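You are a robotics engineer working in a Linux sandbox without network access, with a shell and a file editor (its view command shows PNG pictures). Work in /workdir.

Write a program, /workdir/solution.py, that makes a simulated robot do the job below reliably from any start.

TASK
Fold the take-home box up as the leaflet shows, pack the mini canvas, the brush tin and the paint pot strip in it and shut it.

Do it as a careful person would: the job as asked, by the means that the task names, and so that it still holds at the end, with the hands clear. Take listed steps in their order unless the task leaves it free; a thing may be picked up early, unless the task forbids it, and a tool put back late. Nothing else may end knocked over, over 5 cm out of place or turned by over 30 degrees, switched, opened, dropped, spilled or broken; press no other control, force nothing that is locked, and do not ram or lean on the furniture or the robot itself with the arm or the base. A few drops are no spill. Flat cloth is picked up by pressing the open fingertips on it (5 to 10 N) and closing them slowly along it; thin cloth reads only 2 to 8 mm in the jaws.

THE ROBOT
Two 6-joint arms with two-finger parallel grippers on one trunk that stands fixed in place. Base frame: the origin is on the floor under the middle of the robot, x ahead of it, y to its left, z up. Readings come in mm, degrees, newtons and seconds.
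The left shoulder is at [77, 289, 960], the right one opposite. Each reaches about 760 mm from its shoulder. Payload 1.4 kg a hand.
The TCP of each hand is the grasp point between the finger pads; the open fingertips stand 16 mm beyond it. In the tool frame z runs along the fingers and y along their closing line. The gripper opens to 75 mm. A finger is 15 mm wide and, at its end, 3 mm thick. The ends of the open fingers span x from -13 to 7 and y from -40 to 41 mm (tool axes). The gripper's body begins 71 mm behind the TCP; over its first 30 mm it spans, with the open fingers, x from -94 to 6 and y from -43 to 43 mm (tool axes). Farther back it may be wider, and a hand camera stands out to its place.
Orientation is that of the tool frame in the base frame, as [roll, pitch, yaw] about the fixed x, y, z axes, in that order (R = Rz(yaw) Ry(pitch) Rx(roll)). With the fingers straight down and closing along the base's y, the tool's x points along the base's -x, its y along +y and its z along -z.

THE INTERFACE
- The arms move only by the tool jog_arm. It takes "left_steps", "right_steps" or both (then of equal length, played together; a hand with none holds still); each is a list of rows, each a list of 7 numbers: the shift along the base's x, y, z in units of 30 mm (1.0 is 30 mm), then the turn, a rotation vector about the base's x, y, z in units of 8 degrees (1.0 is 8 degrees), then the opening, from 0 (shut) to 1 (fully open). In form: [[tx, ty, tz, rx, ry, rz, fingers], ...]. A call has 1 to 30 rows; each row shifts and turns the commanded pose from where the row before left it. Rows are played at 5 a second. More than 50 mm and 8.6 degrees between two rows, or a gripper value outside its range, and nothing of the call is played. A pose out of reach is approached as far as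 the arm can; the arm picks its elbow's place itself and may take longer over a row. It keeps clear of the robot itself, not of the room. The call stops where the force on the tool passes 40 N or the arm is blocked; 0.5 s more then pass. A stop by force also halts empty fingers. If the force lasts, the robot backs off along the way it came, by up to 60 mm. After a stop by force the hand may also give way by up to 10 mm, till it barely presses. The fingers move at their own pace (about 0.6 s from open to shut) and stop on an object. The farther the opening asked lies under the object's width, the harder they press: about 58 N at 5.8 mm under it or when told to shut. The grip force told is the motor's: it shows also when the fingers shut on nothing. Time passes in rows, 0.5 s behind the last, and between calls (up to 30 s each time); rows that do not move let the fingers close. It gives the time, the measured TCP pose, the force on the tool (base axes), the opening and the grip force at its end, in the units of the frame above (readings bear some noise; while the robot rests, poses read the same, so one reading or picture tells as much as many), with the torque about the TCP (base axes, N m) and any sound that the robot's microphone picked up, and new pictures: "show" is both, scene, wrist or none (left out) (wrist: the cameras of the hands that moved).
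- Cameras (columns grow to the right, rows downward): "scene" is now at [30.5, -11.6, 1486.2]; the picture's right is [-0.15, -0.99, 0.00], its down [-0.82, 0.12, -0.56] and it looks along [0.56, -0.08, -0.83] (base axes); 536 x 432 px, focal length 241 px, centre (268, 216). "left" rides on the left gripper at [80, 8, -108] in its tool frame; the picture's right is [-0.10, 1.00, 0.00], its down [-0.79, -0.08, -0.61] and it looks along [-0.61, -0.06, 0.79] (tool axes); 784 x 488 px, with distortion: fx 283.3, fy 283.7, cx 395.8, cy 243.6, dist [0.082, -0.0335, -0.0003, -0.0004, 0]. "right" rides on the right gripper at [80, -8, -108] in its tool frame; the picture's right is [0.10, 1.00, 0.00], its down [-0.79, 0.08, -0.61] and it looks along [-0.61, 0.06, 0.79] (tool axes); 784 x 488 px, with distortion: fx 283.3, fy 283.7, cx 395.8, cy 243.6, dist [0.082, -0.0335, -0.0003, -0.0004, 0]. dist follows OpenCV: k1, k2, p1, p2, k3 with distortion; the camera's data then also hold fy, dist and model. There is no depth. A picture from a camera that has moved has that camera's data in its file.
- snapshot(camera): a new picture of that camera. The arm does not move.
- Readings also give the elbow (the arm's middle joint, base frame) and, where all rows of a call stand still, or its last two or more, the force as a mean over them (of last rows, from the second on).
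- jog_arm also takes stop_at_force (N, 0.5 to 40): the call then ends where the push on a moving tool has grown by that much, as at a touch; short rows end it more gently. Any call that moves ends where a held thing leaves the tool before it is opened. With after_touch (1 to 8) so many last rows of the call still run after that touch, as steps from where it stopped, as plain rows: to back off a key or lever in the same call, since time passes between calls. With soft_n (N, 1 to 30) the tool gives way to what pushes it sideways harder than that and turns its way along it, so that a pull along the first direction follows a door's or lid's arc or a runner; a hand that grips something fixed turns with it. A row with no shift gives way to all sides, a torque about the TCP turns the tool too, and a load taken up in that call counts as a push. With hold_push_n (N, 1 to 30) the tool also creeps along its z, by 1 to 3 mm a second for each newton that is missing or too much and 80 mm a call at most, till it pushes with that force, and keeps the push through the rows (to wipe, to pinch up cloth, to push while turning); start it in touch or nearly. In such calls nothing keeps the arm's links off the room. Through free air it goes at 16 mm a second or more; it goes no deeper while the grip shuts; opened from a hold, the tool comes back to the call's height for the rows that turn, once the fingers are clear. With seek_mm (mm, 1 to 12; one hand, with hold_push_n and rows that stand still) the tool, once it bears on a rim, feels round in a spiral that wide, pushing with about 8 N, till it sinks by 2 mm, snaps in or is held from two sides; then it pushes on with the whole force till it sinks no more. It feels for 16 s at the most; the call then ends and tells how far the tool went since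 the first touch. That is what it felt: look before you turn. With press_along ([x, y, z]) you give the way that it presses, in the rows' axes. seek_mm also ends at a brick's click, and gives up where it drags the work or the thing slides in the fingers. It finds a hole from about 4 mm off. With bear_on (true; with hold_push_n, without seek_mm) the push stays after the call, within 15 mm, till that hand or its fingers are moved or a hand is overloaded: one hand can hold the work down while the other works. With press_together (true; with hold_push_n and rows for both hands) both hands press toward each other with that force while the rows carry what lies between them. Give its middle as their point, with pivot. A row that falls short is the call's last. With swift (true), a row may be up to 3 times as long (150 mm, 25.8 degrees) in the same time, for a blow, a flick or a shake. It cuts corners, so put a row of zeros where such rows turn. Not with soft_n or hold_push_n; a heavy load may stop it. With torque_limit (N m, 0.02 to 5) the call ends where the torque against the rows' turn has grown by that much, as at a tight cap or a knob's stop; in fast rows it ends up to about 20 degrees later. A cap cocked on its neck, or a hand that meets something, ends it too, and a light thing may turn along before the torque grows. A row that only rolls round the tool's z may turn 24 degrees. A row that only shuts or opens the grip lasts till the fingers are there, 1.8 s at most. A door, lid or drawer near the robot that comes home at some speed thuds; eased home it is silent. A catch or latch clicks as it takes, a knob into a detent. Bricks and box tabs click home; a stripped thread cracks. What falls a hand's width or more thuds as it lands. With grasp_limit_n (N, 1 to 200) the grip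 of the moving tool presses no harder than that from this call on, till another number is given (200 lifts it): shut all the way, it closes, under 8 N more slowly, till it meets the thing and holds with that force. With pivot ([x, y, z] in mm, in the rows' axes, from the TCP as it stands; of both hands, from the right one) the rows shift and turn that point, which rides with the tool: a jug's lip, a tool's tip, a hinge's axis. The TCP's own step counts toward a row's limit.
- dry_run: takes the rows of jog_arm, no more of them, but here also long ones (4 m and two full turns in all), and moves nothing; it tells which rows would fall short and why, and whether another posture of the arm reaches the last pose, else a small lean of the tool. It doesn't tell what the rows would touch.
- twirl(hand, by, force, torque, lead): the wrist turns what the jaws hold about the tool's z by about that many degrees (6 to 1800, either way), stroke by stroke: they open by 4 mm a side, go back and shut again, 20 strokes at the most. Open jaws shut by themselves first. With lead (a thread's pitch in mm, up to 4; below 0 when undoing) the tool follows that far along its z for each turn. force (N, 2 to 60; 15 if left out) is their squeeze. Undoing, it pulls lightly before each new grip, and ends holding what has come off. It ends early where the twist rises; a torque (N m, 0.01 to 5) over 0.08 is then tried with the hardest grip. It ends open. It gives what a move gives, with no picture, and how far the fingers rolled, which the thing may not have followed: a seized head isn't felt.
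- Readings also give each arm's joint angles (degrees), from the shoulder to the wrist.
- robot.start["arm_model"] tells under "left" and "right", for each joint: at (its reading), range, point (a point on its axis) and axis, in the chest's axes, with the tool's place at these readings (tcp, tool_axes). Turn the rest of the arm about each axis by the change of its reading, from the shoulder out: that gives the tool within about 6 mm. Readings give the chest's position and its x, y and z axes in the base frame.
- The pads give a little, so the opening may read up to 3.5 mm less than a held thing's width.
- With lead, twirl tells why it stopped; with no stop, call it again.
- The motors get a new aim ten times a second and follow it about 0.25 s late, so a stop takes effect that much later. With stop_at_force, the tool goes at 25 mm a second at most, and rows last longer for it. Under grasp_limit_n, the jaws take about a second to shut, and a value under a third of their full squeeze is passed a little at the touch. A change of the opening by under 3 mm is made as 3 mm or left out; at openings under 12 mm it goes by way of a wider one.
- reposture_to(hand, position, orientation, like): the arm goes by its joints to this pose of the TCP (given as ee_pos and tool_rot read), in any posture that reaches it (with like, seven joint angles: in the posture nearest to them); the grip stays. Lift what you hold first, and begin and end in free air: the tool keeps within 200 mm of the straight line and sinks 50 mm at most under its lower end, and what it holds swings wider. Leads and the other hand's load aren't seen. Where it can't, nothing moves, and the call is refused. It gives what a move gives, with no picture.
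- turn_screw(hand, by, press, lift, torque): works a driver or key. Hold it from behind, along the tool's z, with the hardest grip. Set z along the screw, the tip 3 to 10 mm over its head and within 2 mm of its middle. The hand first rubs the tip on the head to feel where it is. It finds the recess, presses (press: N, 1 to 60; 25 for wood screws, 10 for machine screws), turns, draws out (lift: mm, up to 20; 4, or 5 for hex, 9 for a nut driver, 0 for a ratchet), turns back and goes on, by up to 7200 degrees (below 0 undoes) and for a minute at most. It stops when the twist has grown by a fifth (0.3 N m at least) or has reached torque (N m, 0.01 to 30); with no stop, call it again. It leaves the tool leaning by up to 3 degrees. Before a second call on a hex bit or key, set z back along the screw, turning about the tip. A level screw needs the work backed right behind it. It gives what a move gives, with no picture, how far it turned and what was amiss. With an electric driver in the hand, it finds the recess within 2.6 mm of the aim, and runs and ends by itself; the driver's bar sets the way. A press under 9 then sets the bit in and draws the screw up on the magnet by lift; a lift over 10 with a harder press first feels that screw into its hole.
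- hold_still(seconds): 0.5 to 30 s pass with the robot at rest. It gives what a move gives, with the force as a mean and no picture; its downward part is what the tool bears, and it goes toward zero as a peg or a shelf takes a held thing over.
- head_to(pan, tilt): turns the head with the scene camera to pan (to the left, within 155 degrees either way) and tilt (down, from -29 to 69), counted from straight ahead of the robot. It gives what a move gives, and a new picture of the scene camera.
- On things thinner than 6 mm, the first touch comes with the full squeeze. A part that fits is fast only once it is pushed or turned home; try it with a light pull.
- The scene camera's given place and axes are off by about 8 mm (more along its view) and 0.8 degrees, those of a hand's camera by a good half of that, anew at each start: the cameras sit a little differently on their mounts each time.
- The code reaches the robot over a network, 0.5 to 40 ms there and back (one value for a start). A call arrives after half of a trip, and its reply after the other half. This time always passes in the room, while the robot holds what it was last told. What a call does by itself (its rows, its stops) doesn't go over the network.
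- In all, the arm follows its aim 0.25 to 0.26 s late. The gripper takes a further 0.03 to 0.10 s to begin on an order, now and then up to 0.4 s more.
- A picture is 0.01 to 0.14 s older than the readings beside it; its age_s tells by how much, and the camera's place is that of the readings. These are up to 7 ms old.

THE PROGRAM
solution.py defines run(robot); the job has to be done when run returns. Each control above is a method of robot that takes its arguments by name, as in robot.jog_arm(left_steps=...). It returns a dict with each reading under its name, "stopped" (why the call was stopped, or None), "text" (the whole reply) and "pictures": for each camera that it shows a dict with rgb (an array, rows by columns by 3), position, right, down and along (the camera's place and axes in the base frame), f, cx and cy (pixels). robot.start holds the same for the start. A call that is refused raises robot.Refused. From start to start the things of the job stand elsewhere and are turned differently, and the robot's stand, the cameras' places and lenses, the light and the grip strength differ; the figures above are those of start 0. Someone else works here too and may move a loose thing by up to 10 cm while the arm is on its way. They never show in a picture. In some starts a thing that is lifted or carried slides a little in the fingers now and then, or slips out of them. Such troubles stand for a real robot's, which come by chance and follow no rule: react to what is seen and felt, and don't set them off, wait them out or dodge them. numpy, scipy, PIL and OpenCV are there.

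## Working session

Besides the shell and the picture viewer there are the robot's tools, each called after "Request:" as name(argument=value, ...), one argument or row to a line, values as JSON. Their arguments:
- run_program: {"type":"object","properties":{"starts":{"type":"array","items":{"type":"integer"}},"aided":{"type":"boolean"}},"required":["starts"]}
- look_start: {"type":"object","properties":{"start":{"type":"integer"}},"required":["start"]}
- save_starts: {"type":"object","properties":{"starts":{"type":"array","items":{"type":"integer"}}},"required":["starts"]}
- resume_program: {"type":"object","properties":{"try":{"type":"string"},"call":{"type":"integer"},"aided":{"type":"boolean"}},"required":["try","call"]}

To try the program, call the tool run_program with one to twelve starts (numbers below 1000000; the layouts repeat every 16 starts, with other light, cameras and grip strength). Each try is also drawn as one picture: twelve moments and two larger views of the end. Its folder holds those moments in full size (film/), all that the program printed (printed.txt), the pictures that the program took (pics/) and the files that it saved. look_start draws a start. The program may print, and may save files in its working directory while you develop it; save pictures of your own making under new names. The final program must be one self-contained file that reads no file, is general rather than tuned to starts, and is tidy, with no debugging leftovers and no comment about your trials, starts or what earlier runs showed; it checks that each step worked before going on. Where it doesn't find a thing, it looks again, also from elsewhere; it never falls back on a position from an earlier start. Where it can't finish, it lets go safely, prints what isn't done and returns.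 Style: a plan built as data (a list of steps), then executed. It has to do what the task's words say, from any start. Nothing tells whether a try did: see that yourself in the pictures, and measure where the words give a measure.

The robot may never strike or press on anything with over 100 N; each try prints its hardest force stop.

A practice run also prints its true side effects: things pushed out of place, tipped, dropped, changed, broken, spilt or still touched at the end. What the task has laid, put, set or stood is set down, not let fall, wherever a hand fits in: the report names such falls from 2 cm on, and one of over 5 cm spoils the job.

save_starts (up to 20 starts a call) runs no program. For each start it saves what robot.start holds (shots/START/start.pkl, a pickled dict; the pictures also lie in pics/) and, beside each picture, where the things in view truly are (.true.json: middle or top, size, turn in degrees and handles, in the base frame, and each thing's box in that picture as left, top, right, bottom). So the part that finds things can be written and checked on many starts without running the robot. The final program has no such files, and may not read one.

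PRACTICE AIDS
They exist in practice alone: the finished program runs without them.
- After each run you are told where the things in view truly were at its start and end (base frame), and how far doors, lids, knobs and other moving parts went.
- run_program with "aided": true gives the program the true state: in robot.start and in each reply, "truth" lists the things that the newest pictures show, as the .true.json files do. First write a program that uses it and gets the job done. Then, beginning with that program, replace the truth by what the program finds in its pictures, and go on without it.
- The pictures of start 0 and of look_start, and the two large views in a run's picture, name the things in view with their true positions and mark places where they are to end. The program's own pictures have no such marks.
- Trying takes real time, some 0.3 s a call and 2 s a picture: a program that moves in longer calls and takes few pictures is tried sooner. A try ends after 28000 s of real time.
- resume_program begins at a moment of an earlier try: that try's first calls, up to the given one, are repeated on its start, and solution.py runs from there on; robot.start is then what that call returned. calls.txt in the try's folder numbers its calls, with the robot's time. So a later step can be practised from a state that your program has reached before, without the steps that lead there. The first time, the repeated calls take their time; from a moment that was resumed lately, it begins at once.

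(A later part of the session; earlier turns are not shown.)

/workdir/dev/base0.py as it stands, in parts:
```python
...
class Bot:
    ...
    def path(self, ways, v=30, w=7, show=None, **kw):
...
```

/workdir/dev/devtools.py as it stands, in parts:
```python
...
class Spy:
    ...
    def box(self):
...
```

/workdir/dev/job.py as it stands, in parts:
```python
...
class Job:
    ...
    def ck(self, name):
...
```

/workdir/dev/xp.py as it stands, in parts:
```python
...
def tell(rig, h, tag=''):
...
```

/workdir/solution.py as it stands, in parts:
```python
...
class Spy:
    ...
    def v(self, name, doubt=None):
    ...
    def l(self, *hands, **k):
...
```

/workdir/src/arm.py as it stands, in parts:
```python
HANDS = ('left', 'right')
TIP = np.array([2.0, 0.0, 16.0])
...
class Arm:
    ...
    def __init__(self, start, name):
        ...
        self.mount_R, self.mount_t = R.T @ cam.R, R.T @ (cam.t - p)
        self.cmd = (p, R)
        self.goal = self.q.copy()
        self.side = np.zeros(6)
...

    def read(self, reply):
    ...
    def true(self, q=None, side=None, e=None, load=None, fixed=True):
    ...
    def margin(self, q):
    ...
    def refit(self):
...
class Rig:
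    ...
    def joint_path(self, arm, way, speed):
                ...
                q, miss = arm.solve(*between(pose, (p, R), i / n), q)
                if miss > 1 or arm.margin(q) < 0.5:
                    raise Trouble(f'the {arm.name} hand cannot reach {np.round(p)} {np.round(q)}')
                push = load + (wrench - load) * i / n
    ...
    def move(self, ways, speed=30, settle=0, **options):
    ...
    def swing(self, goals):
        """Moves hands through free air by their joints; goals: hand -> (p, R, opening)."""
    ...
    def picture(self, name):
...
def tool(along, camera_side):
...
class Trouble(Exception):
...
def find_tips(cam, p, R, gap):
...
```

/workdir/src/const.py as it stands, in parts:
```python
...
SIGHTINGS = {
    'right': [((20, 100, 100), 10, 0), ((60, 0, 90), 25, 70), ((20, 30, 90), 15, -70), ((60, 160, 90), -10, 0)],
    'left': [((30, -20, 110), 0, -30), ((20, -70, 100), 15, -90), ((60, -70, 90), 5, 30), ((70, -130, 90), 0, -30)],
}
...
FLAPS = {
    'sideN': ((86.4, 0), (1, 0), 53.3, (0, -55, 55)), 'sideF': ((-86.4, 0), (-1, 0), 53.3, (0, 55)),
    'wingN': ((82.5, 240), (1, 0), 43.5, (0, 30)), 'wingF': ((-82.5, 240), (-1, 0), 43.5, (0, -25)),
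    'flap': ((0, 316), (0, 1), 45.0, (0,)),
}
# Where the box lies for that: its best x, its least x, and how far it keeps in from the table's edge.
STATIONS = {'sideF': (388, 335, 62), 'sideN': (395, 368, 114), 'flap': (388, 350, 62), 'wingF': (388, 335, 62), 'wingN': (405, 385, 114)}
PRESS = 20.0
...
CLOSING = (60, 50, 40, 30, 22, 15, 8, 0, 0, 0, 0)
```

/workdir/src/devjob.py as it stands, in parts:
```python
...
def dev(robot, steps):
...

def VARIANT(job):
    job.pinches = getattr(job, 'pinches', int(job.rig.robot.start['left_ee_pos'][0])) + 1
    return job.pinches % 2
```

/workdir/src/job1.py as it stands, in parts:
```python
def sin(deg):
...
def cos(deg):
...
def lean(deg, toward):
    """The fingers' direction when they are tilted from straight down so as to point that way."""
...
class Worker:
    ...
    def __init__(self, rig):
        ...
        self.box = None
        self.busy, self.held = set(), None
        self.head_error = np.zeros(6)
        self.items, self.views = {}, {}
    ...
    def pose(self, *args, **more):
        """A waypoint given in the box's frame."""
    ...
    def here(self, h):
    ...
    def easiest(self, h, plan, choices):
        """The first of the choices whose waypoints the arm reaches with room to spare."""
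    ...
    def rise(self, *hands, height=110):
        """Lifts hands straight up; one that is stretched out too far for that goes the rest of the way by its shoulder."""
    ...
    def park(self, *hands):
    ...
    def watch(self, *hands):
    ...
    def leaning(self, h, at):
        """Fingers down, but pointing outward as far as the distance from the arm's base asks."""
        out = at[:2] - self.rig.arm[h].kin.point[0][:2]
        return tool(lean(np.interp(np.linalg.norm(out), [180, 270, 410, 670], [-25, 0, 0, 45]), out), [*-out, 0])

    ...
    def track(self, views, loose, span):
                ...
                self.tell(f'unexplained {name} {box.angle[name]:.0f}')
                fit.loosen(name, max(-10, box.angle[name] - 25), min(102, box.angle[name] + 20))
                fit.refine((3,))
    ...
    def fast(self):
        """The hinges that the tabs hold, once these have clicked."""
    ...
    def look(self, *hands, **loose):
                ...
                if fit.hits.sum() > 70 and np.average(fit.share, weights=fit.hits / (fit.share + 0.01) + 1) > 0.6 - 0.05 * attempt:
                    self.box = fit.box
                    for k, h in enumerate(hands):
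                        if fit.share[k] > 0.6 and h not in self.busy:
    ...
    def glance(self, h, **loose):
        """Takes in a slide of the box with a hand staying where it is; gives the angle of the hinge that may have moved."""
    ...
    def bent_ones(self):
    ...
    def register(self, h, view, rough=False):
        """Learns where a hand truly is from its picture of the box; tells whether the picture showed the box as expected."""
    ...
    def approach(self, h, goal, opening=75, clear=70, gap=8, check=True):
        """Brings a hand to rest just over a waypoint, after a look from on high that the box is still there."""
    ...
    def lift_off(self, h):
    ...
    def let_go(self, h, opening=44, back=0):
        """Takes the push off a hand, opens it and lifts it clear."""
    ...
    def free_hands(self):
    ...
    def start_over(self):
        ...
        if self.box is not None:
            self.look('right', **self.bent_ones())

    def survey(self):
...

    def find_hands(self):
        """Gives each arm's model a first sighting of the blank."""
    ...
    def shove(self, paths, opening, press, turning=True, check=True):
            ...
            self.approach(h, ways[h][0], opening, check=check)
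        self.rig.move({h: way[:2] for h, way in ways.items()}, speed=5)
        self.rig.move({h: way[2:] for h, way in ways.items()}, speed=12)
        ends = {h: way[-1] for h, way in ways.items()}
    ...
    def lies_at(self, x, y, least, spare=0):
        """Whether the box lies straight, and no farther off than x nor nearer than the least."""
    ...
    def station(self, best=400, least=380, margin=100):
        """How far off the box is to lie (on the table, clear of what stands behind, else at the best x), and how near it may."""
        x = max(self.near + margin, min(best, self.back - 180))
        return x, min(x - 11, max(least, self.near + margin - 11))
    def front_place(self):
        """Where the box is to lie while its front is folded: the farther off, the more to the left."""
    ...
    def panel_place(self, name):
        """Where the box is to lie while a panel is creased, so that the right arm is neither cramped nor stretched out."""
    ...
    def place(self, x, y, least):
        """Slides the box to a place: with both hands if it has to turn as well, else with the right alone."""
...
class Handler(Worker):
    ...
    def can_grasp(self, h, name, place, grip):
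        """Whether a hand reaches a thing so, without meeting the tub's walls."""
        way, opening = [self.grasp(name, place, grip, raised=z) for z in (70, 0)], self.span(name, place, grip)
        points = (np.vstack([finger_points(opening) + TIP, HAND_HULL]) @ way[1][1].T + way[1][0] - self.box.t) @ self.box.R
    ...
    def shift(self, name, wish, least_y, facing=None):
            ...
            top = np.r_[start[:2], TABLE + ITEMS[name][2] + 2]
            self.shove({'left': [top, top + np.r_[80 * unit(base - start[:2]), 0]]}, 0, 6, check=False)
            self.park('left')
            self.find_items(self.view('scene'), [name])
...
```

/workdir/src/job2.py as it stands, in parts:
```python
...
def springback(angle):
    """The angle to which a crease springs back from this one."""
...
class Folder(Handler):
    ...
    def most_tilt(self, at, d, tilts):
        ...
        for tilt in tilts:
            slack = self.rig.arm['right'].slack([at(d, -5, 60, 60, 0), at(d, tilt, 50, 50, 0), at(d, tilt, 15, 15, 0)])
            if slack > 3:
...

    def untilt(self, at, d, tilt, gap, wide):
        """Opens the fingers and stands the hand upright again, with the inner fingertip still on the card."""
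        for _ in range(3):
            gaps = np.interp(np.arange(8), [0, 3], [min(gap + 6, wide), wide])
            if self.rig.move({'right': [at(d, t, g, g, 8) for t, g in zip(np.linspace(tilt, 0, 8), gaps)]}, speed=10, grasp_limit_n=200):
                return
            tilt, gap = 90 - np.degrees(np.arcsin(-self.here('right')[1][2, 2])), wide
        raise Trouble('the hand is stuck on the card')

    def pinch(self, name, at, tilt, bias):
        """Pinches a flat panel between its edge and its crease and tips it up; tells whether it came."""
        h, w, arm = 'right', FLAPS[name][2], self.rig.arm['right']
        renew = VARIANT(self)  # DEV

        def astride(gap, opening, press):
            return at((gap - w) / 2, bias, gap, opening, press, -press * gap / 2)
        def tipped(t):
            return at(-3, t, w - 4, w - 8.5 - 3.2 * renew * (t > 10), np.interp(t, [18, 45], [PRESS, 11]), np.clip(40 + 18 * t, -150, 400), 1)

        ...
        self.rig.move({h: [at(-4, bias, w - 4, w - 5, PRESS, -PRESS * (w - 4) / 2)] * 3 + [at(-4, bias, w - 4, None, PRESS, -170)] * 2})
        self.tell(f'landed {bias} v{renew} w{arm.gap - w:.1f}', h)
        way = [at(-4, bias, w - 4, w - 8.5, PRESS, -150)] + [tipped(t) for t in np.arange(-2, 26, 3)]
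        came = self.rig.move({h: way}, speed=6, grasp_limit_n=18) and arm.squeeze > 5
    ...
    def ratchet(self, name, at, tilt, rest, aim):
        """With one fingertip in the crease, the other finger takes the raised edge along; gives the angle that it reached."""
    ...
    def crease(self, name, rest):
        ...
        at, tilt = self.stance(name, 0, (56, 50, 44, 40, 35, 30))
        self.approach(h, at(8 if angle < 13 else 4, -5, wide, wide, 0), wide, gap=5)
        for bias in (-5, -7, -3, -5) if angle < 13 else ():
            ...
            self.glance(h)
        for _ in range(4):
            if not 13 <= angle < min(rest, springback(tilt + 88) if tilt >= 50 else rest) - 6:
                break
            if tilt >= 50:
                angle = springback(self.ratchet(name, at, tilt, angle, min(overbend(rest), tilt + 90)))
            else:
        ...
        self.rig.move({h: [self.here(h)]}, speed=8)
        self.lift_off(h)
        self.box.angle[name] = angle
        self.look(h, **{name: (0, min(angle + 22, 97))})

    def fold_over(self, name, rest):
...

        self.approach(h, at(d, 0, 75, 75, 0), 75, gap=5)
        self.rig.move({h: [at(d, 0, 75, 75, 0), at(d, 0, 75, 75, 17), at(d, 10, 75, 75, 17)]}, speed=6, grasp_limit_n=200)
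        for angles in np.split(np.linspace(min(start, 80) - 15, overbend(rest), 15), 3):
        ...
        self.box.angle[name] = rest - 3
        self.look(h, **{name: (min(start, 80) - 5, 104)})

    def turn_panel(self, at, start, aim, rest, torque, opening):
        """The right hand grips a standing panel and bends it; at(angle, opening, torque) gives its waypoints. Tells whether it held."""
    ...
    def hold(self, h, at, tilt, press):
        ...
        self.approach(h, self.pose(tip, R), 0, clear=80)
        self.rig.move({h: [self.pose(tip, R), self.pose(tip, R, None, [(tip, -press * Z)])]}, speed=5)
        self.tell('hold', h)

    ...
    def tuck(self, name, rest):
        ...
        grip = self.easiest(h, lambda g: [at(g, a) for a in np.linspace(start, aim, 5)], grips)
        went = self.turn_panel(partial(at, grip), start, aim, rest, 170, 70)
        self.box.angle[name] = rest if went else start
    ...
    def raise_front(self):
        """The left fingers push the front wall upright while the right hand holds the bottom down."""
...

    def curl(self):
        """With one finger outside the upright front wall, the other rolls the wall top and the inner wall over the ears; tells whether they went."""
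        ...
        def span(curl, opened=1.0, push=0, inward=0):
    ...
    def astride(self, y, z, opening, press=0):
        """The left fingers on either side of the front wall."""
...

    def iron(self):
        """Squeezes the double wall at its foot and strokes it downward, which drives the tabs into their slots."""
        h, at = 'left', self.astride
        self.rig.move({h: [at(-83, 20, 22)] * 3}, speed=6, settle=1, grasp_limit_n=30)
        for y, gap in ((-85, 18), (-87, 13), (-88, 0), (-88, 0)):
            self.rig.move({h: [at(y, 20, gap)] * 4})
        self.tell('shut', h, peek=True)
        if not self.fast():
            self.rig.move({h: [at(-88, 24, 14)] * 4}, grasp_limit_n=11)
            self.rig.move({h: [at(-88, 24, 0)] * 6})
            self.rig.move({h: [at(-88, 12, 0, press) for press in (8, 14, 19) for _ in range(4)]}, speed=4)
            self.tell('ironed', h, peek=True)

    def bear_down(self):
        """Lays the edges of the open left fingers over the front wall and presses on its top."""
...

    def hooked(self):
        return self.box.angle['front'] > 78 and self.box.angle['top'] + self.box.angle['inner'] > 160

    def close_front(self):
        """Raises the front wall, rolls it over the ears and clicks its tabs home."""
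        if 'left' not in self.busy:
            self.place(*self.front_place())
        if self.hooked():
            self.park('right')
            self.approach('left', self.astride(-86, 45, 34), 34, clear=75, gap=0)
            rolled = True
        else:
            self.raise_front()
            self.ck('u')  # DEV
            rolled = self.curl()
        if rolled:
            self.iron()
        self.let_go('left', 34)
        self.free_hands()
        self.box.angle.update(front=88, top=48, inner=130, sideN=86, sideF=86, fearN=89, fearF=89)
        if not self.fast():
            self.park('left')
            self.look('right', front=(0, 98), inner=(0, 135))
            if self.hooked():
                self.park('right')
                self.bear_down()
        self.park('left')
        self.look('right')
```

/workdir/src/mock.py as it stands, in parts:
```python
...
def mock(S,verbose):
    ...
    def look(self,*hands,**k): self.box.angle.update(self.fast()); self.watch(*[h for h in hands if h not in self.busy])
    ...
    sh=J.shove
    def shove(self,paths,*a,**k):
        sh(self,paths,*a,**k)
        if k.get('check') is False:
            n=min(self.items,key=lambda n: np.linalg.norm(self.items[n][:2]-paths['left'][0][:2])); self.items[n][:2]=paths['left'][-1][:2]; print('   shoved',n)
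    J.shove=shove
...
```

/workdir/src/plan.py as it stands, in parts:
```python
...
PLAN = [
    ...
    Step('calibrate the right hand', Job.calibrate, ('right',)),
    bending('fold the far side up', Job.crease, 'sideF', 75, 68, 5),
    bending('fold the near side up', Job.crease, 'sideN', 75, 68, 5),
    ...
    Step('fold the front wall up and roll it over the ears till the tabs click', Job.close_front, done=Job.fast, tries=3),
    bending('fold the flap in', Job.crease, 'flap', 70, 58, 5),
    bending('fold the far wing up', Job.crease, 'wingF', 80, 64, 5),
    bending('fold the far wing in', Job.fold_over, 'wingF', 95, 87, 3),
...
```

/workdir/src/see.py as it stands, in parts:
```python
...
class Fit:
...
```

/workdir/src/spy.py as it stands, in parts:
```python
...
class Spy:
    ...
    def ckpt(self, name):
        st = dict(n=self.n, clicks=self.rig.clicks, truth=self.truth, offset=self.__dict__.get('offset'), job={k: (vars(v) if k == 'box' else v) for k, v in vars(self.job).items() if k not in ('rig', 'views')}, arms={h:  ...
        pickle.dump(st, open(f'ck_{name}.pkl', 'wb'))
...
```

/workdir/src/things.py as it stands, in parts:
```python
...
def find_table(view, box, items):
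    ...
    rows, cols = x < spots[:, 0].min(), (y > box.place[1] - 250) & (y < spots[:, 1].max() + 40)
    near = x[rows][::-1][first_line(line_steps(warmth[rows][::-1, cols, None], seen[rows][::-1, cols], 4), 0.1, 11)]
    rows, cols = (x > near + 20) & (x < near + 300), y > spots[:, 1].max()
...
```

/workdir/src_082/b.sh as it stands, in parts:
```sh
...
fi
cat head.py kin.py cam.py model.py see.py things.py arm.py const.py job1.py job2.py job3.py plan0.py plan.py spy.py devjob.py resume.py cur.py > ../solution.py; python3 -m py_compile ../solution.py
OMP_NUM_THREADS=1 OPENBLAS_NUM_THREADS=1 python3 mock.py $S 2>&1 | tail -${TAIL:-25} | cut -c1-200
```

```bash
cd /workdir/src; sed -i 's/, 0.1, 11)\]/, 0.1, 9)]/' things.py; python3 -W ignore /tmp/q.py | sed 's/np.float64//g' | awk '{print $1,$3,$4,$7}' | tr '\n' ';'; python3 sm.py 83 16,20,28 "." "." 34 | cut -c1-150
```

```text
0 ((364.0), (736.0), 364.0;16 ((356.0), (728.0), 356.0;17 ((304.0), (680.0), 304.0;18 ((348.0), (728.0), 348.0;2 ((356.0), (728.0), 356.0;3 ((196.0), (568.0), 196.0;19 ((196.0), (572.0), 196.0;20 ((256.0), (636.0), 256.0;5 ((252.0), (608.0), 252.0;21 ((260.0), (620.0), 260.0;6 ((188.0), (564.0), 188.0;22 ((208.0), (584.0), 208.0;23 ((268.0), (624.0), 300.0;25 ((308.0), (684.0), 308.0;9 ((292.0), (668.0), 292.0;26 ((200.0), (580.0), 232.0;10 ((200.0), (576.0), 216.0;27 ((264.0), (620.0), 264.0;11 ((260.0), (616.0), 260.0;12 ((264.0), (640.0), 264.0;28 ((256.0), (628.0), 256.0;14 ((360.0), (736.0), 360.0;--- 16
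== find the blank and the things to pack t=0
2 table 356.0 728.0 342.0 off=0.0,0.0,0.0  box=492,-295,731,171,0
== find the hands t=3
4 aim l 0.1,-1.0,2.1,-17.4,-24.7,-9.9
5 aim r -0.0,-4.4,-1.1,-23.7,0.5,2.3
== make room t=6
8 sight mini canvas [-1. 26. -1.]
11 sight mini canvas [-1.  1.  0.]
11 carry left (0, 0, 0, 180) to [496. 206. 136.] at 494,206,135 true 486,188,738,136
15 grip l 90,-499,6 e=1,0,0/-1,-0,0 F=-0,-1,2 g=21.6/0
20 sight mini canvas [6. 8. 0.]
20 left it at 500,214,135 true 492,194,738,136
23 sight paint pot strip [10. 25. -1.]
26 sight paint pot strip [0. 7. 0.]
26 carry left (0, 8, 0, 0) to [406. 216.  84.] at 512,32,83 true 495,9,739,84
31 grip l 45,-330,4 e=1,0,-2/0,-0,-0 F=1,-1,3 g=23.5/22
37 down l 179,-495,8 e=1,-0,2/0,-0,-0 F=-1,-2,8 g=23.5/22
42 sight paint pot strip [ 7.  2. -1.]
42 left it at 413,218,83 true 398,195,739,85
49 lag [ 20. -13.]
50 lag [ 25. -16.]
50 TROUBLE the left hand cannot reach [598. -35. 763.] [34. 87. 12. 47. 90.  8.]
57 look off=0.3,0.2,0.1
64 lag [ 19. -12.]
65 lag [ 24. -15.]
65 TROUBLE the left hand cannot reach [598. -34. 763.] [34. 86. 13. 46. 90.  8.]
71 look off=0.3,0.2,0.1
78 lag [ 22. -14.]
79 lag [ 27. -16.]
79 TROUBLE the left hand cannot reach [598. -36. 763.] [34. 87. 11. 48. 90.  8.]
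85 look off=0.3,0.2,0.1
91 lag [ 23. -14.]
92 lag [ 27. -16.]
92 TROUBLE the left hand cannot reach [598. -36. 763.] [34. 88. 10. 48. 90.  8.]
--- 20
== find the blank and the things to pack t=0
2 table 256.0 636.0 418.0 off=0.0,0.0,0.0  box=376,-212,731,184,0
== find the hands t=3
4 aim l -0.6,-1.0,-1.7,1.0,8.3,3.5
5 aim r -1.3,0.2,-1.5,9.5,1.4,-14.3
== make room t=6
8 sight paint pot strip [ 5. -3. -1.]
8 carry left (0, 0, 0, 0) to [336. 150.   6.] at 397,113,5 true 394,104,739,5
13 grip l -33,-309,6 e=-1,-0,0/0,0,0 F=-1,1,4 g=24.4/23
19 down l 24,-350,6 e=-2,0,0/0,0,-0 F=-0,1,7 g=24.4/23
24 sight paint pot strip [1. 2. 2.]
24 left it at 337,152,8 true 333,143,739,7
== lay the blank straight t=36
28 aim r -0.2,0.2,0.2,6.0,1.5,5.8
32 lag [  2. -13.] box=379,-184,731,184,0
33 lag [  1. -13.]
40 look off=-0.0,0.5,0.3  box=380,-188,731,184,0
== calibrate the left hand t=56
44 aim l 0.7,-0.3,0.5,0.7,-13.0,-4.4
47 aim l -0.2,-0.3,1.0,-4.0,-0.9,-0.2
50 aim l 0.3,-0.3,0.1,-2.0,0.1,-0.8
53 aim l 0.2,-0.1,-0.2,0.7,-0.9,-0.5
54 mount [  77.2    7.9 -108.3] was [  79.7    8.2 -107.3]
== calibrate the right hand t=78
58 aim r 0.4,0.6,0.6,-0.8,-5.1,1.1
61 aim r -0.0,0.2,-0.0,0.2,0.0,-0.8
64 aim r 0.0,0.7,-0.3,-7.2,-1.7,3.2
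67 aim r 0.2,0.2,-0.3,5.1,-0.8,0.8
68 mount [ 71.5  -4.3 -95. ] was [  79.6   -7.1 -108.9]
== fold the far side up t=100
68 stroke sideF from -0: 56 55 -1 score 1
70 aim r 1.0,0.4,0.1,-3.0,-14.5,3.5
74 landed -5 v1 w-5.6 r -116,59,-11 e=-1,4,-12/1,0,-0 F=5,0,18 g=47.7/0 box=378,-188,731,184,0
76 tipped False w-12.6 r -95,61,-2 e=16,5,-16/2,-4,-1 F=-3,1,8 g=40.7/0 box=359,-191,731,183,0
--- 28
== find the blank and the things to pack t=0
2 table 256.0 628.0 446.0 off=0.0,0.0,0.0  box=424,-148,731,147,0
== find the hands t=3
4 aim l 0.0,-0.4,0.6,-4.2,-0.1,-3.7
5 aim r -0.4,-3.9,-0.0,-16.0,3.6,-5.7
== make room t=6
8 sight paint pot strip [-6.  1.  2.]
8 carry left (0, 0, 0, 0) to [506. 180.  45.] at 515,132,47 true 515,136,739,48
13 grip l 89,-280,5 e=1,1,-0/0,0,-0 F=-5,-1,-0 g=23.4/21
19 down l 123,-314,5 e=1,1,-0/0,-0,-0 F=0,-1,5 g=23.4/21
24 sight paint pot strip [-1.  0.  0.]
24 left it at 505,180,45 true 505,183,739,45
== lay the blank straight t=37
28 aim r 0.9,0.4,-0.0,-2.1,-1.0,-0.6
32 aim l -0.8,-0.1,-0.7,0.8,-6.1,2.1
36 lag [-38.   6.  13.  -4.] box=337,-150,732,160,0
37 lag [-23.  -0.  13.  -4.]
38 lag [-6. -1. 12. -4.] box=335,-149,732,160,0
48 unexplained inner 0
48 unexplained flap -0
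48 unexplained sideN 0
48 unexplained bearN -0
48 unexplained wingN -0
48 unexplained sideF -0
48 unexplained fearF 0
48 unexplained bearF -0
48 unexplained wingF 0
48 poor 30 [25,54|12,24%] off=15.3,-30.5,15.9 sideF:-6/-0 fearF:22/0 flap:8/0 wingN:5/-0
48 look off=-0.2,1.3,-0.0
50 aim r 0.3,-0.0,-0.5,-1.7,-0.5,-0.9
53 aim l 0.4,0.4,-0.3,-0.8,1.4,1.2
57 lag [-39.   3.  11.  -1.] box=323,-156,732,163,0
58 lag [-21.  -1.  14.   2.] box=321,-158,732,164,0
59 lag [-6.  1. 13.  1.]
```

```bash
cd /workdir/src; cat > /tmp/q.py <<'E'
exec(open('lk.py').read())
import glob,re,json
from PIL import Image
for d in sorted(glob.glob('/workdir/runs/08[23]*_start*')):
    L=[r for r in pickle.load(open(d+'/looks.pkl','rb')) if r['kind']=='view']
    log=pickle.load(open(d+'/log.pkl','rb'))
    M=re.findall(r'mount (\[[^\]]*\]|None)',open(d+'/log.txt').read())
    out=d[-11:]
    for k,h in enumerate(HANDS):
        r=[r for r in L if r['name']==h][0]
        cam=Cam.__new__(Cam); vars(cam).update(deepcopy(r['cam']))
        e=[e for e in log if e['n']==r['n']][0]
        st=pickle.load(open('/workdir/shots/0/start.pkl','rb'))
        p=cam.pivot; 
        pic=e['pictures'][h]; R0=rpy(e[h+'_tool_rot']) if h+'_tool_rot' in e else None
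        if R0 is None:
            e0=[x for x in log if x['n']<r['n'] and h+'_tool_rot' in x][-1]; R0=rpy(e0[h+'_tool_rot'])
        mR=R0.T@np.c_[pic['right'],pic['down'],pic['along']]
        R=cam.R@mR.T
        a=find_tips(cam,p,R,74.9)
        cam.rgb=np.maximum(cam.rgb,np.array(Image.open(f'{d}/pics/000_{h}.png').convert('RGB')))
        b=find_tips(cam,p,R,74.9)
        m=np.array(M[k].strip('[]').split(),float) if len(M)>k and M[k]!='None' else np.zeros(3)
        out+=f' | {None if a is None else np.round(a-m,1)} {None if b is None else np.round(b-m,1)}'
    print(out)
E
python3 -W ignore /tmp/q.py
```

```text
/082_start0 | [-0.4 -1.6 -0.3] [-0.3 -1.5 -0.4] | [ 1.2 -1.3 -2.4] [-0.1 -0.3 -0. ]
082_start10 | [-11.1  -8.   15.2] [-0.8 -2.9 -0.3] | [-0.  -0.1  0.3] [-0.1 -0.1  0.3]
082_start11 | [-0.2  0.8  0.4] [-0.2  0.8  0.3] | [0.1 1.2 0.1] [0.  1.2 0.1]
082_start12 | [-0.4  1.   0.1] [-0.4  1.   0.1] | [-0.2 -1.2  0.4] [-0.2 -1.1  0.4]
082_start14 | None None | [-0.2  0.7  0.4] [-0.2  0.7  0.3]
/082_start2 | [ 0.8 -0.3  0.8] [ 0.9 -0.3  0.7] | [ 0.3 -1.8  1. ] [ 0.3 -1.9  0.9]
/082_start3 | [-1.1 -2.7 -0.4] [-1.1 -2.7 -0.4] | None [ 0.7 -1.1  0.9]
/082_start5 | [ 1.3 -1.   1.3] [ 1.1 -1.1  1.4] | [0.6 0.5 0.2] [0.6 0.5 0.2]
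/082_start6 | [-1.  -2.9 -0.7] [-1.1 -2.9 -0.6] | None [-0.7  2.6  0. ]
/082_start9 | [-0.3 -0.1  0. ] [-0.4 -0.1  0.2] | [-0.8  0.7 -0.4] [-0.8  0.7 -0.4]
083_start16 | [  86.1   12.6 -106.5] [  86.1   12.6 -106.7] | [  83.2   -9.1 -110.5] [  83.2   -9.1 -110.5]
083_start17 | [0.5 0.7 1.4] [0.6 0.7 1.3] | [ 0.5 -1.5  1.2] [ 0.5 -1.5  1.2]
083_start18 | [-1.4 -1.5 -1. ] [-1.5 -1.5 -1. ] | None [-1.3 -1.  -0.2]
083_start19 | [ 0.9 -1.2  0.9] [ 1.  -1.1  0.8] | None [ 1.8 -0.3  1.4]
083_start20 | [-0.3 -2.4  1. ] [-1.6 -3.   2.4] | [-0.9  0.5 -0.6] [-0.9  0.5 -0.6]
083_start21 | [ 0.7 -0.5  0.5] [ 0.7 -0.5  0.7] | [0.3 0.4 0.1] [0.3 0.3 0.1]
083_start22 | None [-1.4  0.8 -0.3] | [-1.   2.5 -0.6] [-0.9  2.5 -0.5]
083_start23 | [-8.8 -7.7 18.7] [ 2.5 -1.   1.3] | [-0.1  1.7 -0.1] [-0.2  1.7 -0. ]
083_start25 | [ 0.4 -2.6  0.3] [ 0.4 -2.6  0.3] | [-0.2  0.3  0.4] [-0.2  0.3  0.4]
083_start26 | None [0.4 0.2 0.6] | [-2.6  2.6 -1.4] [-2.6  2.6 -1.4]
083_start27 | [ 0.3 -1.   0.3] [ 0.4 -0.9  0.2] | [-0.4 -1.6  0.2] [-0.4 -1.6  0.3]
083_start28 | [  78.1    7.  -104.7] None | [  74.    -8.5 -100.9] [  73.9   -8.5 -100.8]
```

```bash
cd /workdir/src; cat > /tmp/q.py <<'E'
import pickle,numpy as np,glob,os
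NAMES = {'right side': 'sideN', 'left side': 'sideF', 'right front ear': 'fearN', 'left front ear': 'fearF', 'right back ear': 'bearN', 'left back ear': 'bearF', 'front wall': 'front', 'wall top': 'top', 'inner wall': 'inner', 'back wall': 'back', 'lid': 'lid', 'lid flap': 'flap', 'right lid wing': 'wingN', 'left lid wing': 'wingF'}
for f in sorted(glob.glob('/workdir/runs/0[78]*/ck_*.pkl')):
    st=pickle.load(open(f,'rb'))
    k=f.split('ck_')[1][:-4]
    if st.get('clicks',0)>=2 and (not k.isdigit() or int(k)>=17):
        T=st['truth']; t=[l.split()[1] for l in open(os.path.dirname(f)+'/calls.txt') if l.split()[0]==str(st['n'])]
        print(f[14:],st['n'],t,{v:round(T[k]['now']) for k,v in NAMES.items() if k in T and v[0] in 'bwl' or v=='flap'})
E
python3 /tmp/q.py; tail -5 ../runs/082_start3/log.txt | cut -c1-200;  tail -5 ../runs/082_start9/log.txt | cut -c1-200; ls -la --time-style=full-iso ../runs/08[01]*/solution.py ../runs/08[01]*/log.txt; head -3 ../runs/081_start6/calls.txt; grep -m2 "t=" ../runs/081_start6/log.txt ../runs/080_start3/log.txt | cut -c1-150
```

```text
079_start3/ck_17.pkl 607 ['1049.0'] {'bearN': 95, 'bearF': 94, 'back': 0, 'lid': 0, 'flap': 0, 'wingN': 86, 'wingF': 92}
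079_start3/ck_18.pkl 647 ['1112.0'] {'bearN': 94, 'bearF': 94, 'back': 0, 'lid': 0, 'flap': 41, 'wingN': 86, 'wingF': 73}
079_start3/ck_19.pkl 647 ['1112.0'] {'bearN': 94, 'bearF': 94, 'back': 0, 'lid': 0, 'flap': 41, 'wingN': 86, 'wingF': 73}
079_start3/ck_20.pkl 647 ['1112.0'] {'bearN': 94, 'bearF': 94, 'back': 0, 'lid': 0, 'flap': 41, 'wingN': 86, 'wingF': 73}
079_start3/ck_21.pkl 660 ['1129.1'] {'bearN': 94, 'bearF': 94, 'back': 0, 'lid': 0, 'flap': 41, 'wingN': 85, 'wingF': 73}
079_start3/ck_22.pkl 681 ['1168.9'] {'bearN': 94, 'bearF': 94, 'back': 0, 'lid': 0, 'flap': 41, 'wingN': 85, 'wingF': 73}
079_start3/ck_23.pkl 703 ['1205.2'] {'bearN': 94, 'bearF': 94, 'back': 0, 'lid': 0, 'flap': 41, 'wingN': 85, 'wingF': 73}
079_start3/ck_24.pkl 730 ['1254.4'] {'bearN': 94, 'bearF': 94, 'back': 0, 'lid': 0, 'flap': 41, 'wingN': 85, 'wingF': 73}
082_start3/ck_17.pkl 580 ['939.3'] {'bearN': 94, 'bearF': 93, 'back': 0, 'lid': 0, 'flap': 58, 'wingN': 0, 'wingF': 81}
082_start3/ck_18.pkl 691 ['1128.1'] {'bearN': 94, 'bearF': 93, 'back': 0, 'lid': 0, 'flap': 57, 'wingN': 95, 'wingF': 80}
082_start3/ck_19.pkl 691 ['1128.1'] {'bearN': 94, 'bearF': 93, 'back': 0, 'lid': 0, 'flap': 57, 'wingN': 95, 'wingF': 80}
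082_start3/ck_20.pkl 691 ['1128.1'] {'bearN': 94, 'bearF': 93, 'back': 0, 'lid': 0, 'flap': 57, 'wingN': 95, 'wingF': 80}
082_start3/ck_21.pkl 706 ['1146.1'] {'bearN': 94, 'bearF': 93, 'back': 0, 'lid': 0, 'flap': 57, 'wingN': 95, 'wingF': 80}
082_start3/ck_22.pkl 743 ['1209.8'] {'bearN': 94, 'bearF': 93, 'back': 0, 'lid': 0, 'flap': 57, 'wingN': 95, 'wingF': 80}
082_start3/ck_23.pkl 765 ['1246.8'] {'bearN': 94, 'bearF': 93, 'back': 0, 'lid': 0, 'flap': 57, 'wingN': 95, 'wingF': 80}
082_start3/ck_24.pkl 791 ['1294.6'] {'bearN': 94, 'bearF': 93, 'back': 0, 'lid': 0, 'flap': 57, 'wingN': 95, 'wingF': 80}
082_start3/ck_25.pkl 819 ['1349.5'] {'bearN': 94, 'bearF': 93, 'back': 32, 'lid': 0, 'flap': 52, 'wingN': 95, 'wingF': 80}
082_start3/ck_l.pkl 1046 ['1659.9'] {'bearN': 94, 'bearF': 94, 'back': 91, 'lid': 40, 'flap': 58, 'wingN': 94, 'wingF': 74}
082_start9/ck_17.pkl 1033 ['1643.8'] {'bearN': 94, 'bearF': 94, 'back': 0, 'lid': 0, 'flap': 56, 'wingN': 1, 'wingF': 92}
082_start9/ck_18.pkl 1113 ['1780.9'] {'bearN': 94, 'bearF': 94, 'back': 0, 'lid': 0, 'flap': 55, 'wingN': 95, 'wingF': 92}
082_start9/ck_19.pkl 1113 ['1780.9'] {'bearN': 94, 'bearF': 94, 'back': 0, 'lid': 0, 'flap': 55, 'wingN': 95, 'wingF': 92}
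082_start9/ck_20.pkl 1113 ['1780.9'] {'bearN': 94, 'bearF': 94, 'back': 0, 'lid': 0, 'flap': 55, 'wingN': 95, 'wingF': 92}
082_start9/ck_21.pkl 1143 ['1817.2'] {'bearN': 94, 'bearF': 94, 'back': 0, 'lid': 0, 'flap': 55, 'wingN': 95, 'wingF': 92}
082_start9/ck_22.pkl 1165 ['1859.6'] {'bearN': 94, 'bearF': 94, 'back': 0, 'lid': 0, 'flap': 55, 'wingN': 95, 'wingF': 92}
082_start9/ck_23.pkl 1188 ['1900.6'] {'bearN': 94, 'bearF': 94, 'back': 0, 'lid': 0, 'flap': 55, 'wingN': 95, 'wingF': 92}
082_start9/ck_24.pkl 1213 ['1946.4'] {'bearN': 94, 'bearF': 94, 'back': 0, 'lid': 0, 'flap': 55, 'wingN': 95, 'wingF': 92}
082_start9/ck_25.pkl 1241 ['2002.6'] {'bearN': 94, 'bearF': 94, 'back': 35, 'lid': 0, 'flap': 51, 'wingN': 95, 'wingF': 92}
082_start9/ck_l.pkl 1475 ['2309.1'] {'bearN': 127, 'bearF': 96, 'back': 69, 'lid': 57, 'flap': 63, 'wingN': 89, 'wingF': 84}
  File "solution.py", line 1763, in perform
    raise Trouble(trouble)
<run_path>.Trouble: it did not come out right
FAILED shut the lid: Trouble('it did not come out right')
real 20:15:58 - 21:05:19
  File "solution.py", line 1763, in perform
    raise Trouble(trouble)
<run_path>.Trouble: it did not come out right
FAILED shut the lid: Trouble('it did not come out right')
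real 20:16:44 - 21:21:49
-rw-r--r-- 1 agent agent   2177 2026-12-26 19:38:00.249588037 +0000 ../runs/080_start3/log.txt
-rw-r--r-- 1 agent agent 210807 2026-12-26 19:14:35.750846651 +0000 ../runs/080_start3/solution.py
-rw-r--r-- 1 agent agent   2037 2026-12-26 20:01:59.728425047 +0000 ../runs/081_start6/log.txt
-rw-r--r-- 1 agent agent 210807 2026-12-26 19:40:01.401485235 +0000 ../runs/081_start6/solution.py
1 3.0 s jog_arm
2 3.0 s snapshot
3 6.2 s jog_arm
../runs/081_start6/log.txt:== <function exp at 0x7fe37a7263e0> t=0
../runs/081_start6/log.txt:411 open l 17,-82,65 e=-1,-1,-2/0,1,0 F=-0,-2,-3 g=50.8/0 sideN=75 sideF=76 fearN=89 fearF=88 bearN=95 bearF=92 front=83 to
../runs/080_start3/log.txt:== <function exp at 0x7f1b329263e0> t=0
../runs/080_start3/log.txt:399 open l 17,-80,65 e=-1,1,-2/-0,1,0 F=0,-3,-2 g=51.6/0 sideN=76 sideF=78 fearN=90 fearF=89 bearN=95 bearF=95 front=84 top
```

```bash
cd /workdir/src; cp -r . ../src_083; python3 - <<'E'
import re
def sub(f,a,b,n=1):
    s=open(f).read(); assert s.count(a)>=1,(f,a); open(f,'w').write(s.replace(a,b))
def between_(f,a,b,new):
    s=open(f).read(); i=s.index(a); j=s.index(b,i) if b else len(s); open(f,'w').write(s[:i]+new+s[j:])
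# arm
sub('arm.py',"        self.cmd = (p, R)\n        self.goal","        self.backdrop = cam.rgb\n        self.cmd = (p, R)\n        self.goal")
sub('arm.py',"if miss > 1 or arm.margin(q) < 0.5:\n                    raise Trouble(f'the {arm.name} hand cannot reach {np.round(p)} {np.round(q)}')","if miss > 1 or arm.margin(q) < -4:\n                    raise Trouble(f'the {arm.name} hand cannot reach {np.round(p)} {np.round(q)}')")
sub('spy.py',"for k, v in vars(a).items()} for h, a","for k, v in vars(a).items() if k != 'backdrop'} for h, a")
# job1
sub('job1.py',"[180, 270, 410, 670], [-25, 0, 0, 45]","[180, 270, 410, 560, 650], [-25, 0, 0, 27, 50]")
sub('job1.py',"        self.busy, self.held = set(), None\n","        self.busy, self.held, self.loose = set(), None, {}\n")
sub('job1.py',"fit.loosen(name, max(-10, box.angle[name] - 25), min(102, box.angle[name] + 20))","fit.loosen(name, *((0, 102) if name in FLAPS else (max(-10, box.angle[name] - 25), min(102, box.angle[name] + 20))))")
sub('job1.py',"            self.look('right', **self.bent_ones())\n","            self.look('right', **{**self.bent_ones(), **self.loose})\n")
sub('job1.py',"                    self.box = fit.box\n","                    self.box, self.loose = fit.box, {}\n")
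between_('job1.py','    def find_hands(self):','    def shove(','''    def find_fingers(self, h):
        """Learns where a hand's camera sits from where the open fingertips show in its pictures."""
        arm, cam = self.rig.arm[h], self.rig.picture(h)
        cam.rgb = arm.backdrop = np.maximum(arm.backdrop, cam.rgb)
        mount = find_tips(cam, *arm.true(), arm.gap)
        self.tell(f'mount {mount} was {arm.mount_t}')
        if mount is not None and np.linalg.norm(mount - arm.mount_t) < 28:
            arm.mount_t = mount

    def find_hands(self):
        """Gives each arm's model a first sighting of the blank."""
        self.watch(*HANDS)
        for h in HANDS:
            self.find_fingers(h)
            if not self.register(h, self.view(h, (4.0, 12.0)), rough=True) or not self.rig.arm[h].seen:
                raise Trouble(f'the {h} hand does not see the blank')

    def calibrate(self, h):
        """Looks at the flat blank from several postures, to learn the arm's errors."""
        arm = self.rig.arm[h]
        self.park('left' if h == 'right' else 'right')
        for k, (at, tilt, roll) in enumerate(SIGHTINGS[h]):
            p = self.box.t + self.box.R @ at
            R = self.easiest(h, lambda R: [(p, R)], [rot(np.cross(self.leaning(h, p)[:, 0], -Z), -t) @ self.leaning(h, p) @ rot(Z, roll) for t in (tilt, 0, 10)])
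            self.rise(h)
            self.rig.swing({h: (p, R, 75)})
            view = self.view(h, (2.5, 8.0))
            self.register(h, view, rough=k < 2)
            arm.backdrop = np.maximum(arm.backdrop, view.cam.rgb)
        self.find_fingers(h)
        arm.refit()
        arm.refit()

    def touch_down(self, ways):
        """Presses fingertips on something whose height is known, and takes in how far each arm's model is off in height."""
        for _ in range(3):
            self.rig.move({h: way + way[-1:] * 2 for h, way in ways.items()}, speed=5)
            errors = {h: (way[-1][0] + way[-1][1] @ TIP - self.rig.arm[h].tip())[2] for h, way in ways.items()}
            if max(errors.values()) < 4:
                break
            self.tell(f'sunk {np.round(list(errors.values()))}')
            for h, error in errors.items():
                self.rig.arm[h].fix[5] += np.clip(error, 0, 12)
            ways = {h: way[-1:] for h, way in ways.items()}

''')
sub('job1.py',"        self.rig.move({h: way[:2] for h, way in ways.items()}, speed=5)\n","        self.touch_down({h: way[:2] for h, way in ways.items()})\n")
sub('job1.py',"""            self.shove({'left': [top, top + np.r_[80 * unit(base - start[:2]), 0]]}, 0, 6, check=False)
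            self.park('left')""","""            h = min(HANDS, key=lambda h: np.linalg.norm(top - self.rig.arm[h].kin.point[0]))
            self.park(*HANDS)
            self.shove({h: [top, top + np.r_[80 * unit(base - start[:2]), 0]]}, 0, 6, check=False)
            self.park(h)""")
sub('job1.py',"min(best, self.back - 180))","min(best, self.back - 172))")
sub('mock.py',"np.linalg.norm(self.items[n][:2]-paths['left'][0][:2])); self.items[n][:2]=paths['left'][-1][:2]","np.linalg.norm(self.items[n][:2]-list(paths.values())[0][0][:2])); self.items[n][:2]=list(paths.values())[0][-1][:2]")
sub('const.py',"{'sideF': (388, 335, 62), 'sideN': (395, 368, 114), 'flap': (388, 350, 62), 'wingF': (388, 335, 62), 'wingN': (405, 385, 114)}","{'sideF': (390, 362, 62), 'sideN': (408, 390, 114), 'flap': (388, 350, 62), 'wingF': (392, 368, 62), 'wingN': (408, 388, 114)}")
# job2
between_('job2.py','    def untilt(','    def pinch(','''    def untilt(self, at, d, tilt, gap, wide):
        """Opens the fingers and stands the hand upright again, with the inner fingertip still on the card."""
        for _ in range(3):
            opening = [at(d, tilt, g, min(g + 8, wide), 8) for g in np.linspace(min(gap + 4, wide), wide, 4)]
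            if self.rig.move({'right': opening + [at(d, t, wide, wide, 8) for t in np.linspace(tilt, 0, 6)]}, speed=10, grasp_limit_n=200):
                return
            tilt, gap = 90 - np.degrees(np.arcsin(-self.here('right')[1][2, 2])), self.rig.arm['right'].gap
        raise Trouble('the hand is stuck on the card')

''')
sub('job2.py',"        renew = VARIANT(self)  # DEV\n","")
sub('job2.py',"w - 8.5 - 3.2 * renew * (t > 10)","w - 8.5")
sub('job2.py',"landed {bias} v{renew} ","landed {bias} ")
sub('job2.py',"[tipped(t) for t in np.arange(-2, 26, 3)]","[tipped(t) for t in np.linspace(bias + 2, 25, 10)]")
sub('job2.py',"[at(d, -5, 60, 60, 0), at(d, tilt","[at(d, -3, 60, 60, 0), at(d, tilt")
between_('job2.py',"        self.approach(h, at(8 if angle < 13","        for _ in range(4):\n            if not 13",'''        self.loose = {name: (0, 102)}
        self.approach(h, at(8 if angle < 13 else 4, -2, wide, wide, 0), wide, gap=5)
        for bias in VARIANT(self) if angle < 13 else ():
            if self.pinch(name, at, tilt, bias):
                angle = self.box.angle[name] = springback(tilt + 4)
                break
            self.rig.move({h: [at(8, -2, wide, wide, 0, raised=8)]}, speed=8, settle=1)
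            angle = self.glance(h, **{name: (0, 35)})
            if angle >= 13 or not self.lies_at(*self.panel_place(name), 3):
                break
''')
sub('job2.py',"                angle = springback(self.ratchet(","                angle = self.box.angle[name] = springback(self.ratchet(")
sub('job2.py',"        self.lift_off(h)\n        self.box.angle[name] = angle\n        self.look(h, **{name: (0, min(angle + 22, 97))})","        self.lift_off(h)\n        self.look(h, **{name: (0, min(angle + 22, 97))})")
sub('job2.py',"        self.approach(h, at(d, 0, 75, 75, 0), 75, gap=5)\n","        self.loose = {name: (0, 104)}\n        self.approach(h, at(d, 0, 75, 75, 0), 75, gap=5)\n")
sub('job2.py',"self.look(h, **{name: (min(start, 80) - 5, 104)})","self.look(h, **self.loose)")
sub('job2.py',"        went = self.turn_panel(partial(at, grip)","        self.loose = {name: (-10, 120)}\n        went = self.turn_panel(partial(at, grip)")
sub('job2.py',"        self.rig.move({h: [self.pose(tip, R), self.pose(tip, R, None, [(tip, -press * Z)])]}, speed=5)\n","        self.touch_down({h: [self.pose(tip, R), self.pose(tip, R, None, [(tip, -press * Z)])]})\n")
between_('job2.py','    def curl(self):','    def astride(','''    def span(self, curl, push, inward, opened=1.0):
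        """One left finger outside the upright front wall, the other on the inner wall, which is rolled over by so much."""
        top = min(curl, 92)
        upper = self.box.point('inner', [18, -188, -1], front=90, top=top, inner=curl - top)
        lower = self.box.point('front', [18, -127, -1], front=90)
        lower[2] = min(lower[2], upper[2] - 11)
        Q, gap = rot(X, min(np.degrees(np.arctan2(*(upper - lower)[:0:-1])), 58)), opened * np.linalg.norm(upper - lower)
        pushes = [(upper, push * np.array([0, cos(curl), -sin(curl)])), (lower, (inward - push * cos(curl)) * Y)]
        return self.pose(lower + gap / 2 * Q @ Y, Q @ tool(-Z, X), gap, pushes)

    def lay_over(self):
        """Lays the wall top and the inner wall lightly on the front ears."""
        self.rig.move({'left': [self.span(42, 0, 4.5, opened) for opened in (0.2, 0.4, 0.6, 0.8, 1, 1, 1)]}, speed=8, grasp_limit_n=200)
        self.tell('open', 'left', peek=True)
        for stage in ((60, 1.5, 3.5), (75, 3.5, 1.5), (88, 5, 1)):
            self.rig.move({'left': [self.span(*stage)] * 4}, speed=8)
            self.tell(f'curl {stage[0]}', 'left', peek=True)

    def stand_side(self, x, press):
        """The right hand grips a side wall and stands it upright, which takes its front ear down under the wall top."""
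        h = 'right'

        def at(grip, out=0, opening=None, load=0):
            tip = np.array([x * (86.4 + out), grip[0], 33])
            return self.pose(tip, tool(lean(grip[1], (0, -1)), Y), opening, [(tip, -load * press * Z)], -load * 150 * x * Y)

        grip = self.easiest(h, lambda g: [at(g)], [(42, 25), (48, 18)] + [(55, 8), (58, 0), (40, -10)] * (x > 0))
        self.approach(h, at(grip, 7), 50, clear=74, gap=0, check=False)
        self.rig.move({h: [at(grip, g / 7, g) for g in CLOSING if g < 50] + [at(grip, load=1)] * 3}, grasp_limit_n=30)
        self.tell(f'side {x} {grip}', h, peek=True)

    def roll_down(self):
        """Pushes the inner wall down behind the ears; tells whether it went."""
        h, tip = 'left', self.rig.arm['left'].tip
        for curl, push in ((100, 8), (108, 11), (114, 14), (116, 18), (118, 22), (118, 25)):
            if tip()[2] > TABLE + 27:
                self.rig.move({h: [self.span(curl, push, 3)] * 4}, speed=6)
                self.tell(f'curl {curl}', h, peek=True)
        if tip()[2] > TABLE + 38:
            return False
        self.rig.move({h: [self.astride(-78, 22, 36, 5)] * 3 + [self.astride(-81, 19, 27, 4)] * 4}, speed=6)
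        self.tell('low', h, peek=True)
        return tip()[2] < TABLE + 34

''')
between_('job2.py','    def iron(self):','    def bear_down(','''    def iron(self):
        """Squeezes the double wall at its foot and strokes it downward, which drives the tabs into their slots."""
        h, at = 'left', self.astride
        for y, gap in ((-83, 22), (-85, 18), (-87, 13), (-88, 0), (-88, 0)):
            self.rig.move({h: [at(y, 19, gap, 1)] * 4}, speed=6, grasp_limit_n=30)
        self.tell('shut', h, peek=True)
        for squeeze in (11, 15, 9, 13):
            if not self.fast():
                self.rig.move({h: [at(-88, 18, 14)] * 3 + [at(-88, 25, 14)] * 2}, speed=6, grasp_limit_n=squeeze)
                self.rig.move({h: [at(-88, 25, 0)] * 6}, grasp_limit_n=squeeze)
                self.rig.move({h: [at(-88, 13, 0, press) for press in (8, 14, 20) for _ in range(4)]}, speed=4)
                self.tell('ironed', h, peek=True)

''')
between_('job2.py','    def hooked(self):',None,'''    def close_front(self):
        """Raises the front wall, rolls it over the ears and clicks its tabs home."""
        if 'left' not in self.busy:
            self.place(*self.front_place())
        self.loose = dict(front=(0, 98), inner=(0, 135))
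        self.raise_front()
        self.box.angle.update(front=55)
        self.lay_over()
        self.let_go('right', 0)
        self.stand_side(1, 2)
        self.let_go('right', 40)
        self.tell('nudged', 'left', peek=True)
        self.stand_side(-1, 6)
        self.ck('u')  # DEV
        rolled = self.roll_down()
        if rolled:
            self.iron()
        self.let_go('left', 34)
        self.free_hands()
        self.park('left')
        if self.fast():
            return self.look('right')
        self.box.angle.update(dict(front=80, top=50, inner=110, sideN=82, sideF=82) if rolled else dict(front=55, top=45, inner=20))
        self.look('right', front=(30, 98 if rolled else 75), inner=(0, 135 if rolled else 75))
        if self.box.angle['front'] > 78:
            self.park('right')
            self.bear_down()
            self.park('left')
            self.look('right')
''')
sub('job2.py','def span(self, curl','def straddle(self, curl'); sub('job2.py','self.span(','self.straddle(')
between_('devjob.py','def VARIANT(job):',None,'''def VARIANT(job):
    job.pinches = getattr(job, 'pinches', int(job.rig.robot.start['left_ee_pos'][0])) + 1
    return [(-1.5, -2.5, -0.5, -3.2), (-0.5, -2, 0.5, -3), (-2.5, -1, -3.2, 0)][job.pinches % 3]
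''')
s=open('plan.py').read()
s=s.replace("75, 68, 5)","75, 68, 7)").replace("70, 58, 5)","70, 58, 7)").replace("80, 64, 5)","80, 64, 7)")
open('plan.py','w').write(s)
E
cat > /tmp/body.py <<'E'
CAP = 1560
GO_ON = 'xxxx'
def SKIP(step, t, job):
    return step.what.startswith('pack') and 'MOCK' not in globals()
def run(robot):
    dev(robot, PLAN)
E
S="0 3 6 11 14 9" TAIL=70 ./b.sh - < /tmp/body.py
```

```text
  File "solution.py", line 667, in refit
    white = [np.linalg.inv(np.linalg.cholesky(2 * o[5] + UNMODELLED)) for o in obs]
                                                  ~^^^
TypeError: 'int' object is not subscriptable
FAILED calibrate the left hand: TypeError("'int' object is not subscriptable") [] t=0
mock 3: sim 65s cpu 0.9s
Traceback (most recent call last):
  File "solution.py", line 2118, in dev
    perform(job, step)
    ~~~~~~~^^^^^^^^^^^
  File "solution.py", line 1948, in perform
    step.action(job, *step.args)
    ~~~~~~~~~~~^^^^^^^^^^^^^^^^^
  File "solution.py", line 1174, in calibrate
    arm.refit()
    ~~~~~~~~~^^
  File "solution.py", line 667, in refit
    white = [np.linalg.inv(np.linalg.cholesky(2 * o[5] + UNMODELLED)) for o in obs]
                                                  ~^^^
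TypeError: 'int' object is not subscriptable
FAILED calibrate the left hand: TypeError("'int' object is not subscriptable") [] t=0
mock 6: sim 79s cpu 1.0s
Traceback (most recent call last):
  File "solution.py", line 2118, in dev
    perform(job, step)
    ~~~~~~~^^^^^^^^^^^
  File "solution.py", line 1948, in perform
    step.action(job, *step.args)
    ~~~~~~~~~~~^^^^^^^^^^^^^^^^^
  File "solution.py", line 1174, in calibrate
    arm.refit()
    ~~~~~~~~~^^
  File "solution.py", line 667, in refit
    white = [np.linalg.inv(np.linalg.cholesky(2 * o[5] + UNMODELLED)) for o in obs]
                                                  ~^^^
TypeError: 'int' object is not subscriptable
FAILED calibrate the left hand: TypeError("'int' object is not subscriptable") [] t=0
mock 11: sim 103s cpu 1.5s
Traceback (most recent call last):
  File "solution.py", line 2118, in dev
    perform(job, step)
    ~~~~~~~^^^^^^^^^^^
  File "solution.py", line 1948, in perform
    step.action(job, *step.args)
    ~~~~~~~~~~~^^^^^^^^^^^^^^^^^
  File "solution.py", line 1174, in calibrate
    arm.refit()
    ~~~~~~~~~^^
  File "solution.py", line 667, in refit
    white = [np.linalg.inv(np.linalg.cholesky(2 * o[5] + UNMODELLED)) for o in obs]
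                                                  ~^^^
TypeError: 'int' object is not subscriptable
FAILED calibrate the left hand: TypeError("'int' object is not subscriptable") [] t=0
mock 14: sim 146s cpu 5.9s
Traceback (most recent call last):
  File "solution.py", line 2118, in dev
    perform(job, step)
    ~~~~~~~^^^^^^^^^^^
  File "solution.py", line 1948, in perform
    step.action(job, *step.args)
    ~~~~~~~~~~~^^^^^^^^^^^^^^^^^
  File "solution.py", line 1174, in calibrate
    arm.refit()
    ~~~~~~~~~^^
  File "solution.py", line 667, in refit
    white = [np.linalg.inv(np.linalg.cholesky(2 * o[5] + UNMODELLED)) for o in obs]
                                                  ~^^^
TypeError: 'int' object is not subscriptable
FAILED calibrate the left hand: TypeError("'int' object is not subscriptable") [] t=0
mock 9: sim 77s cpu 1.0s
```

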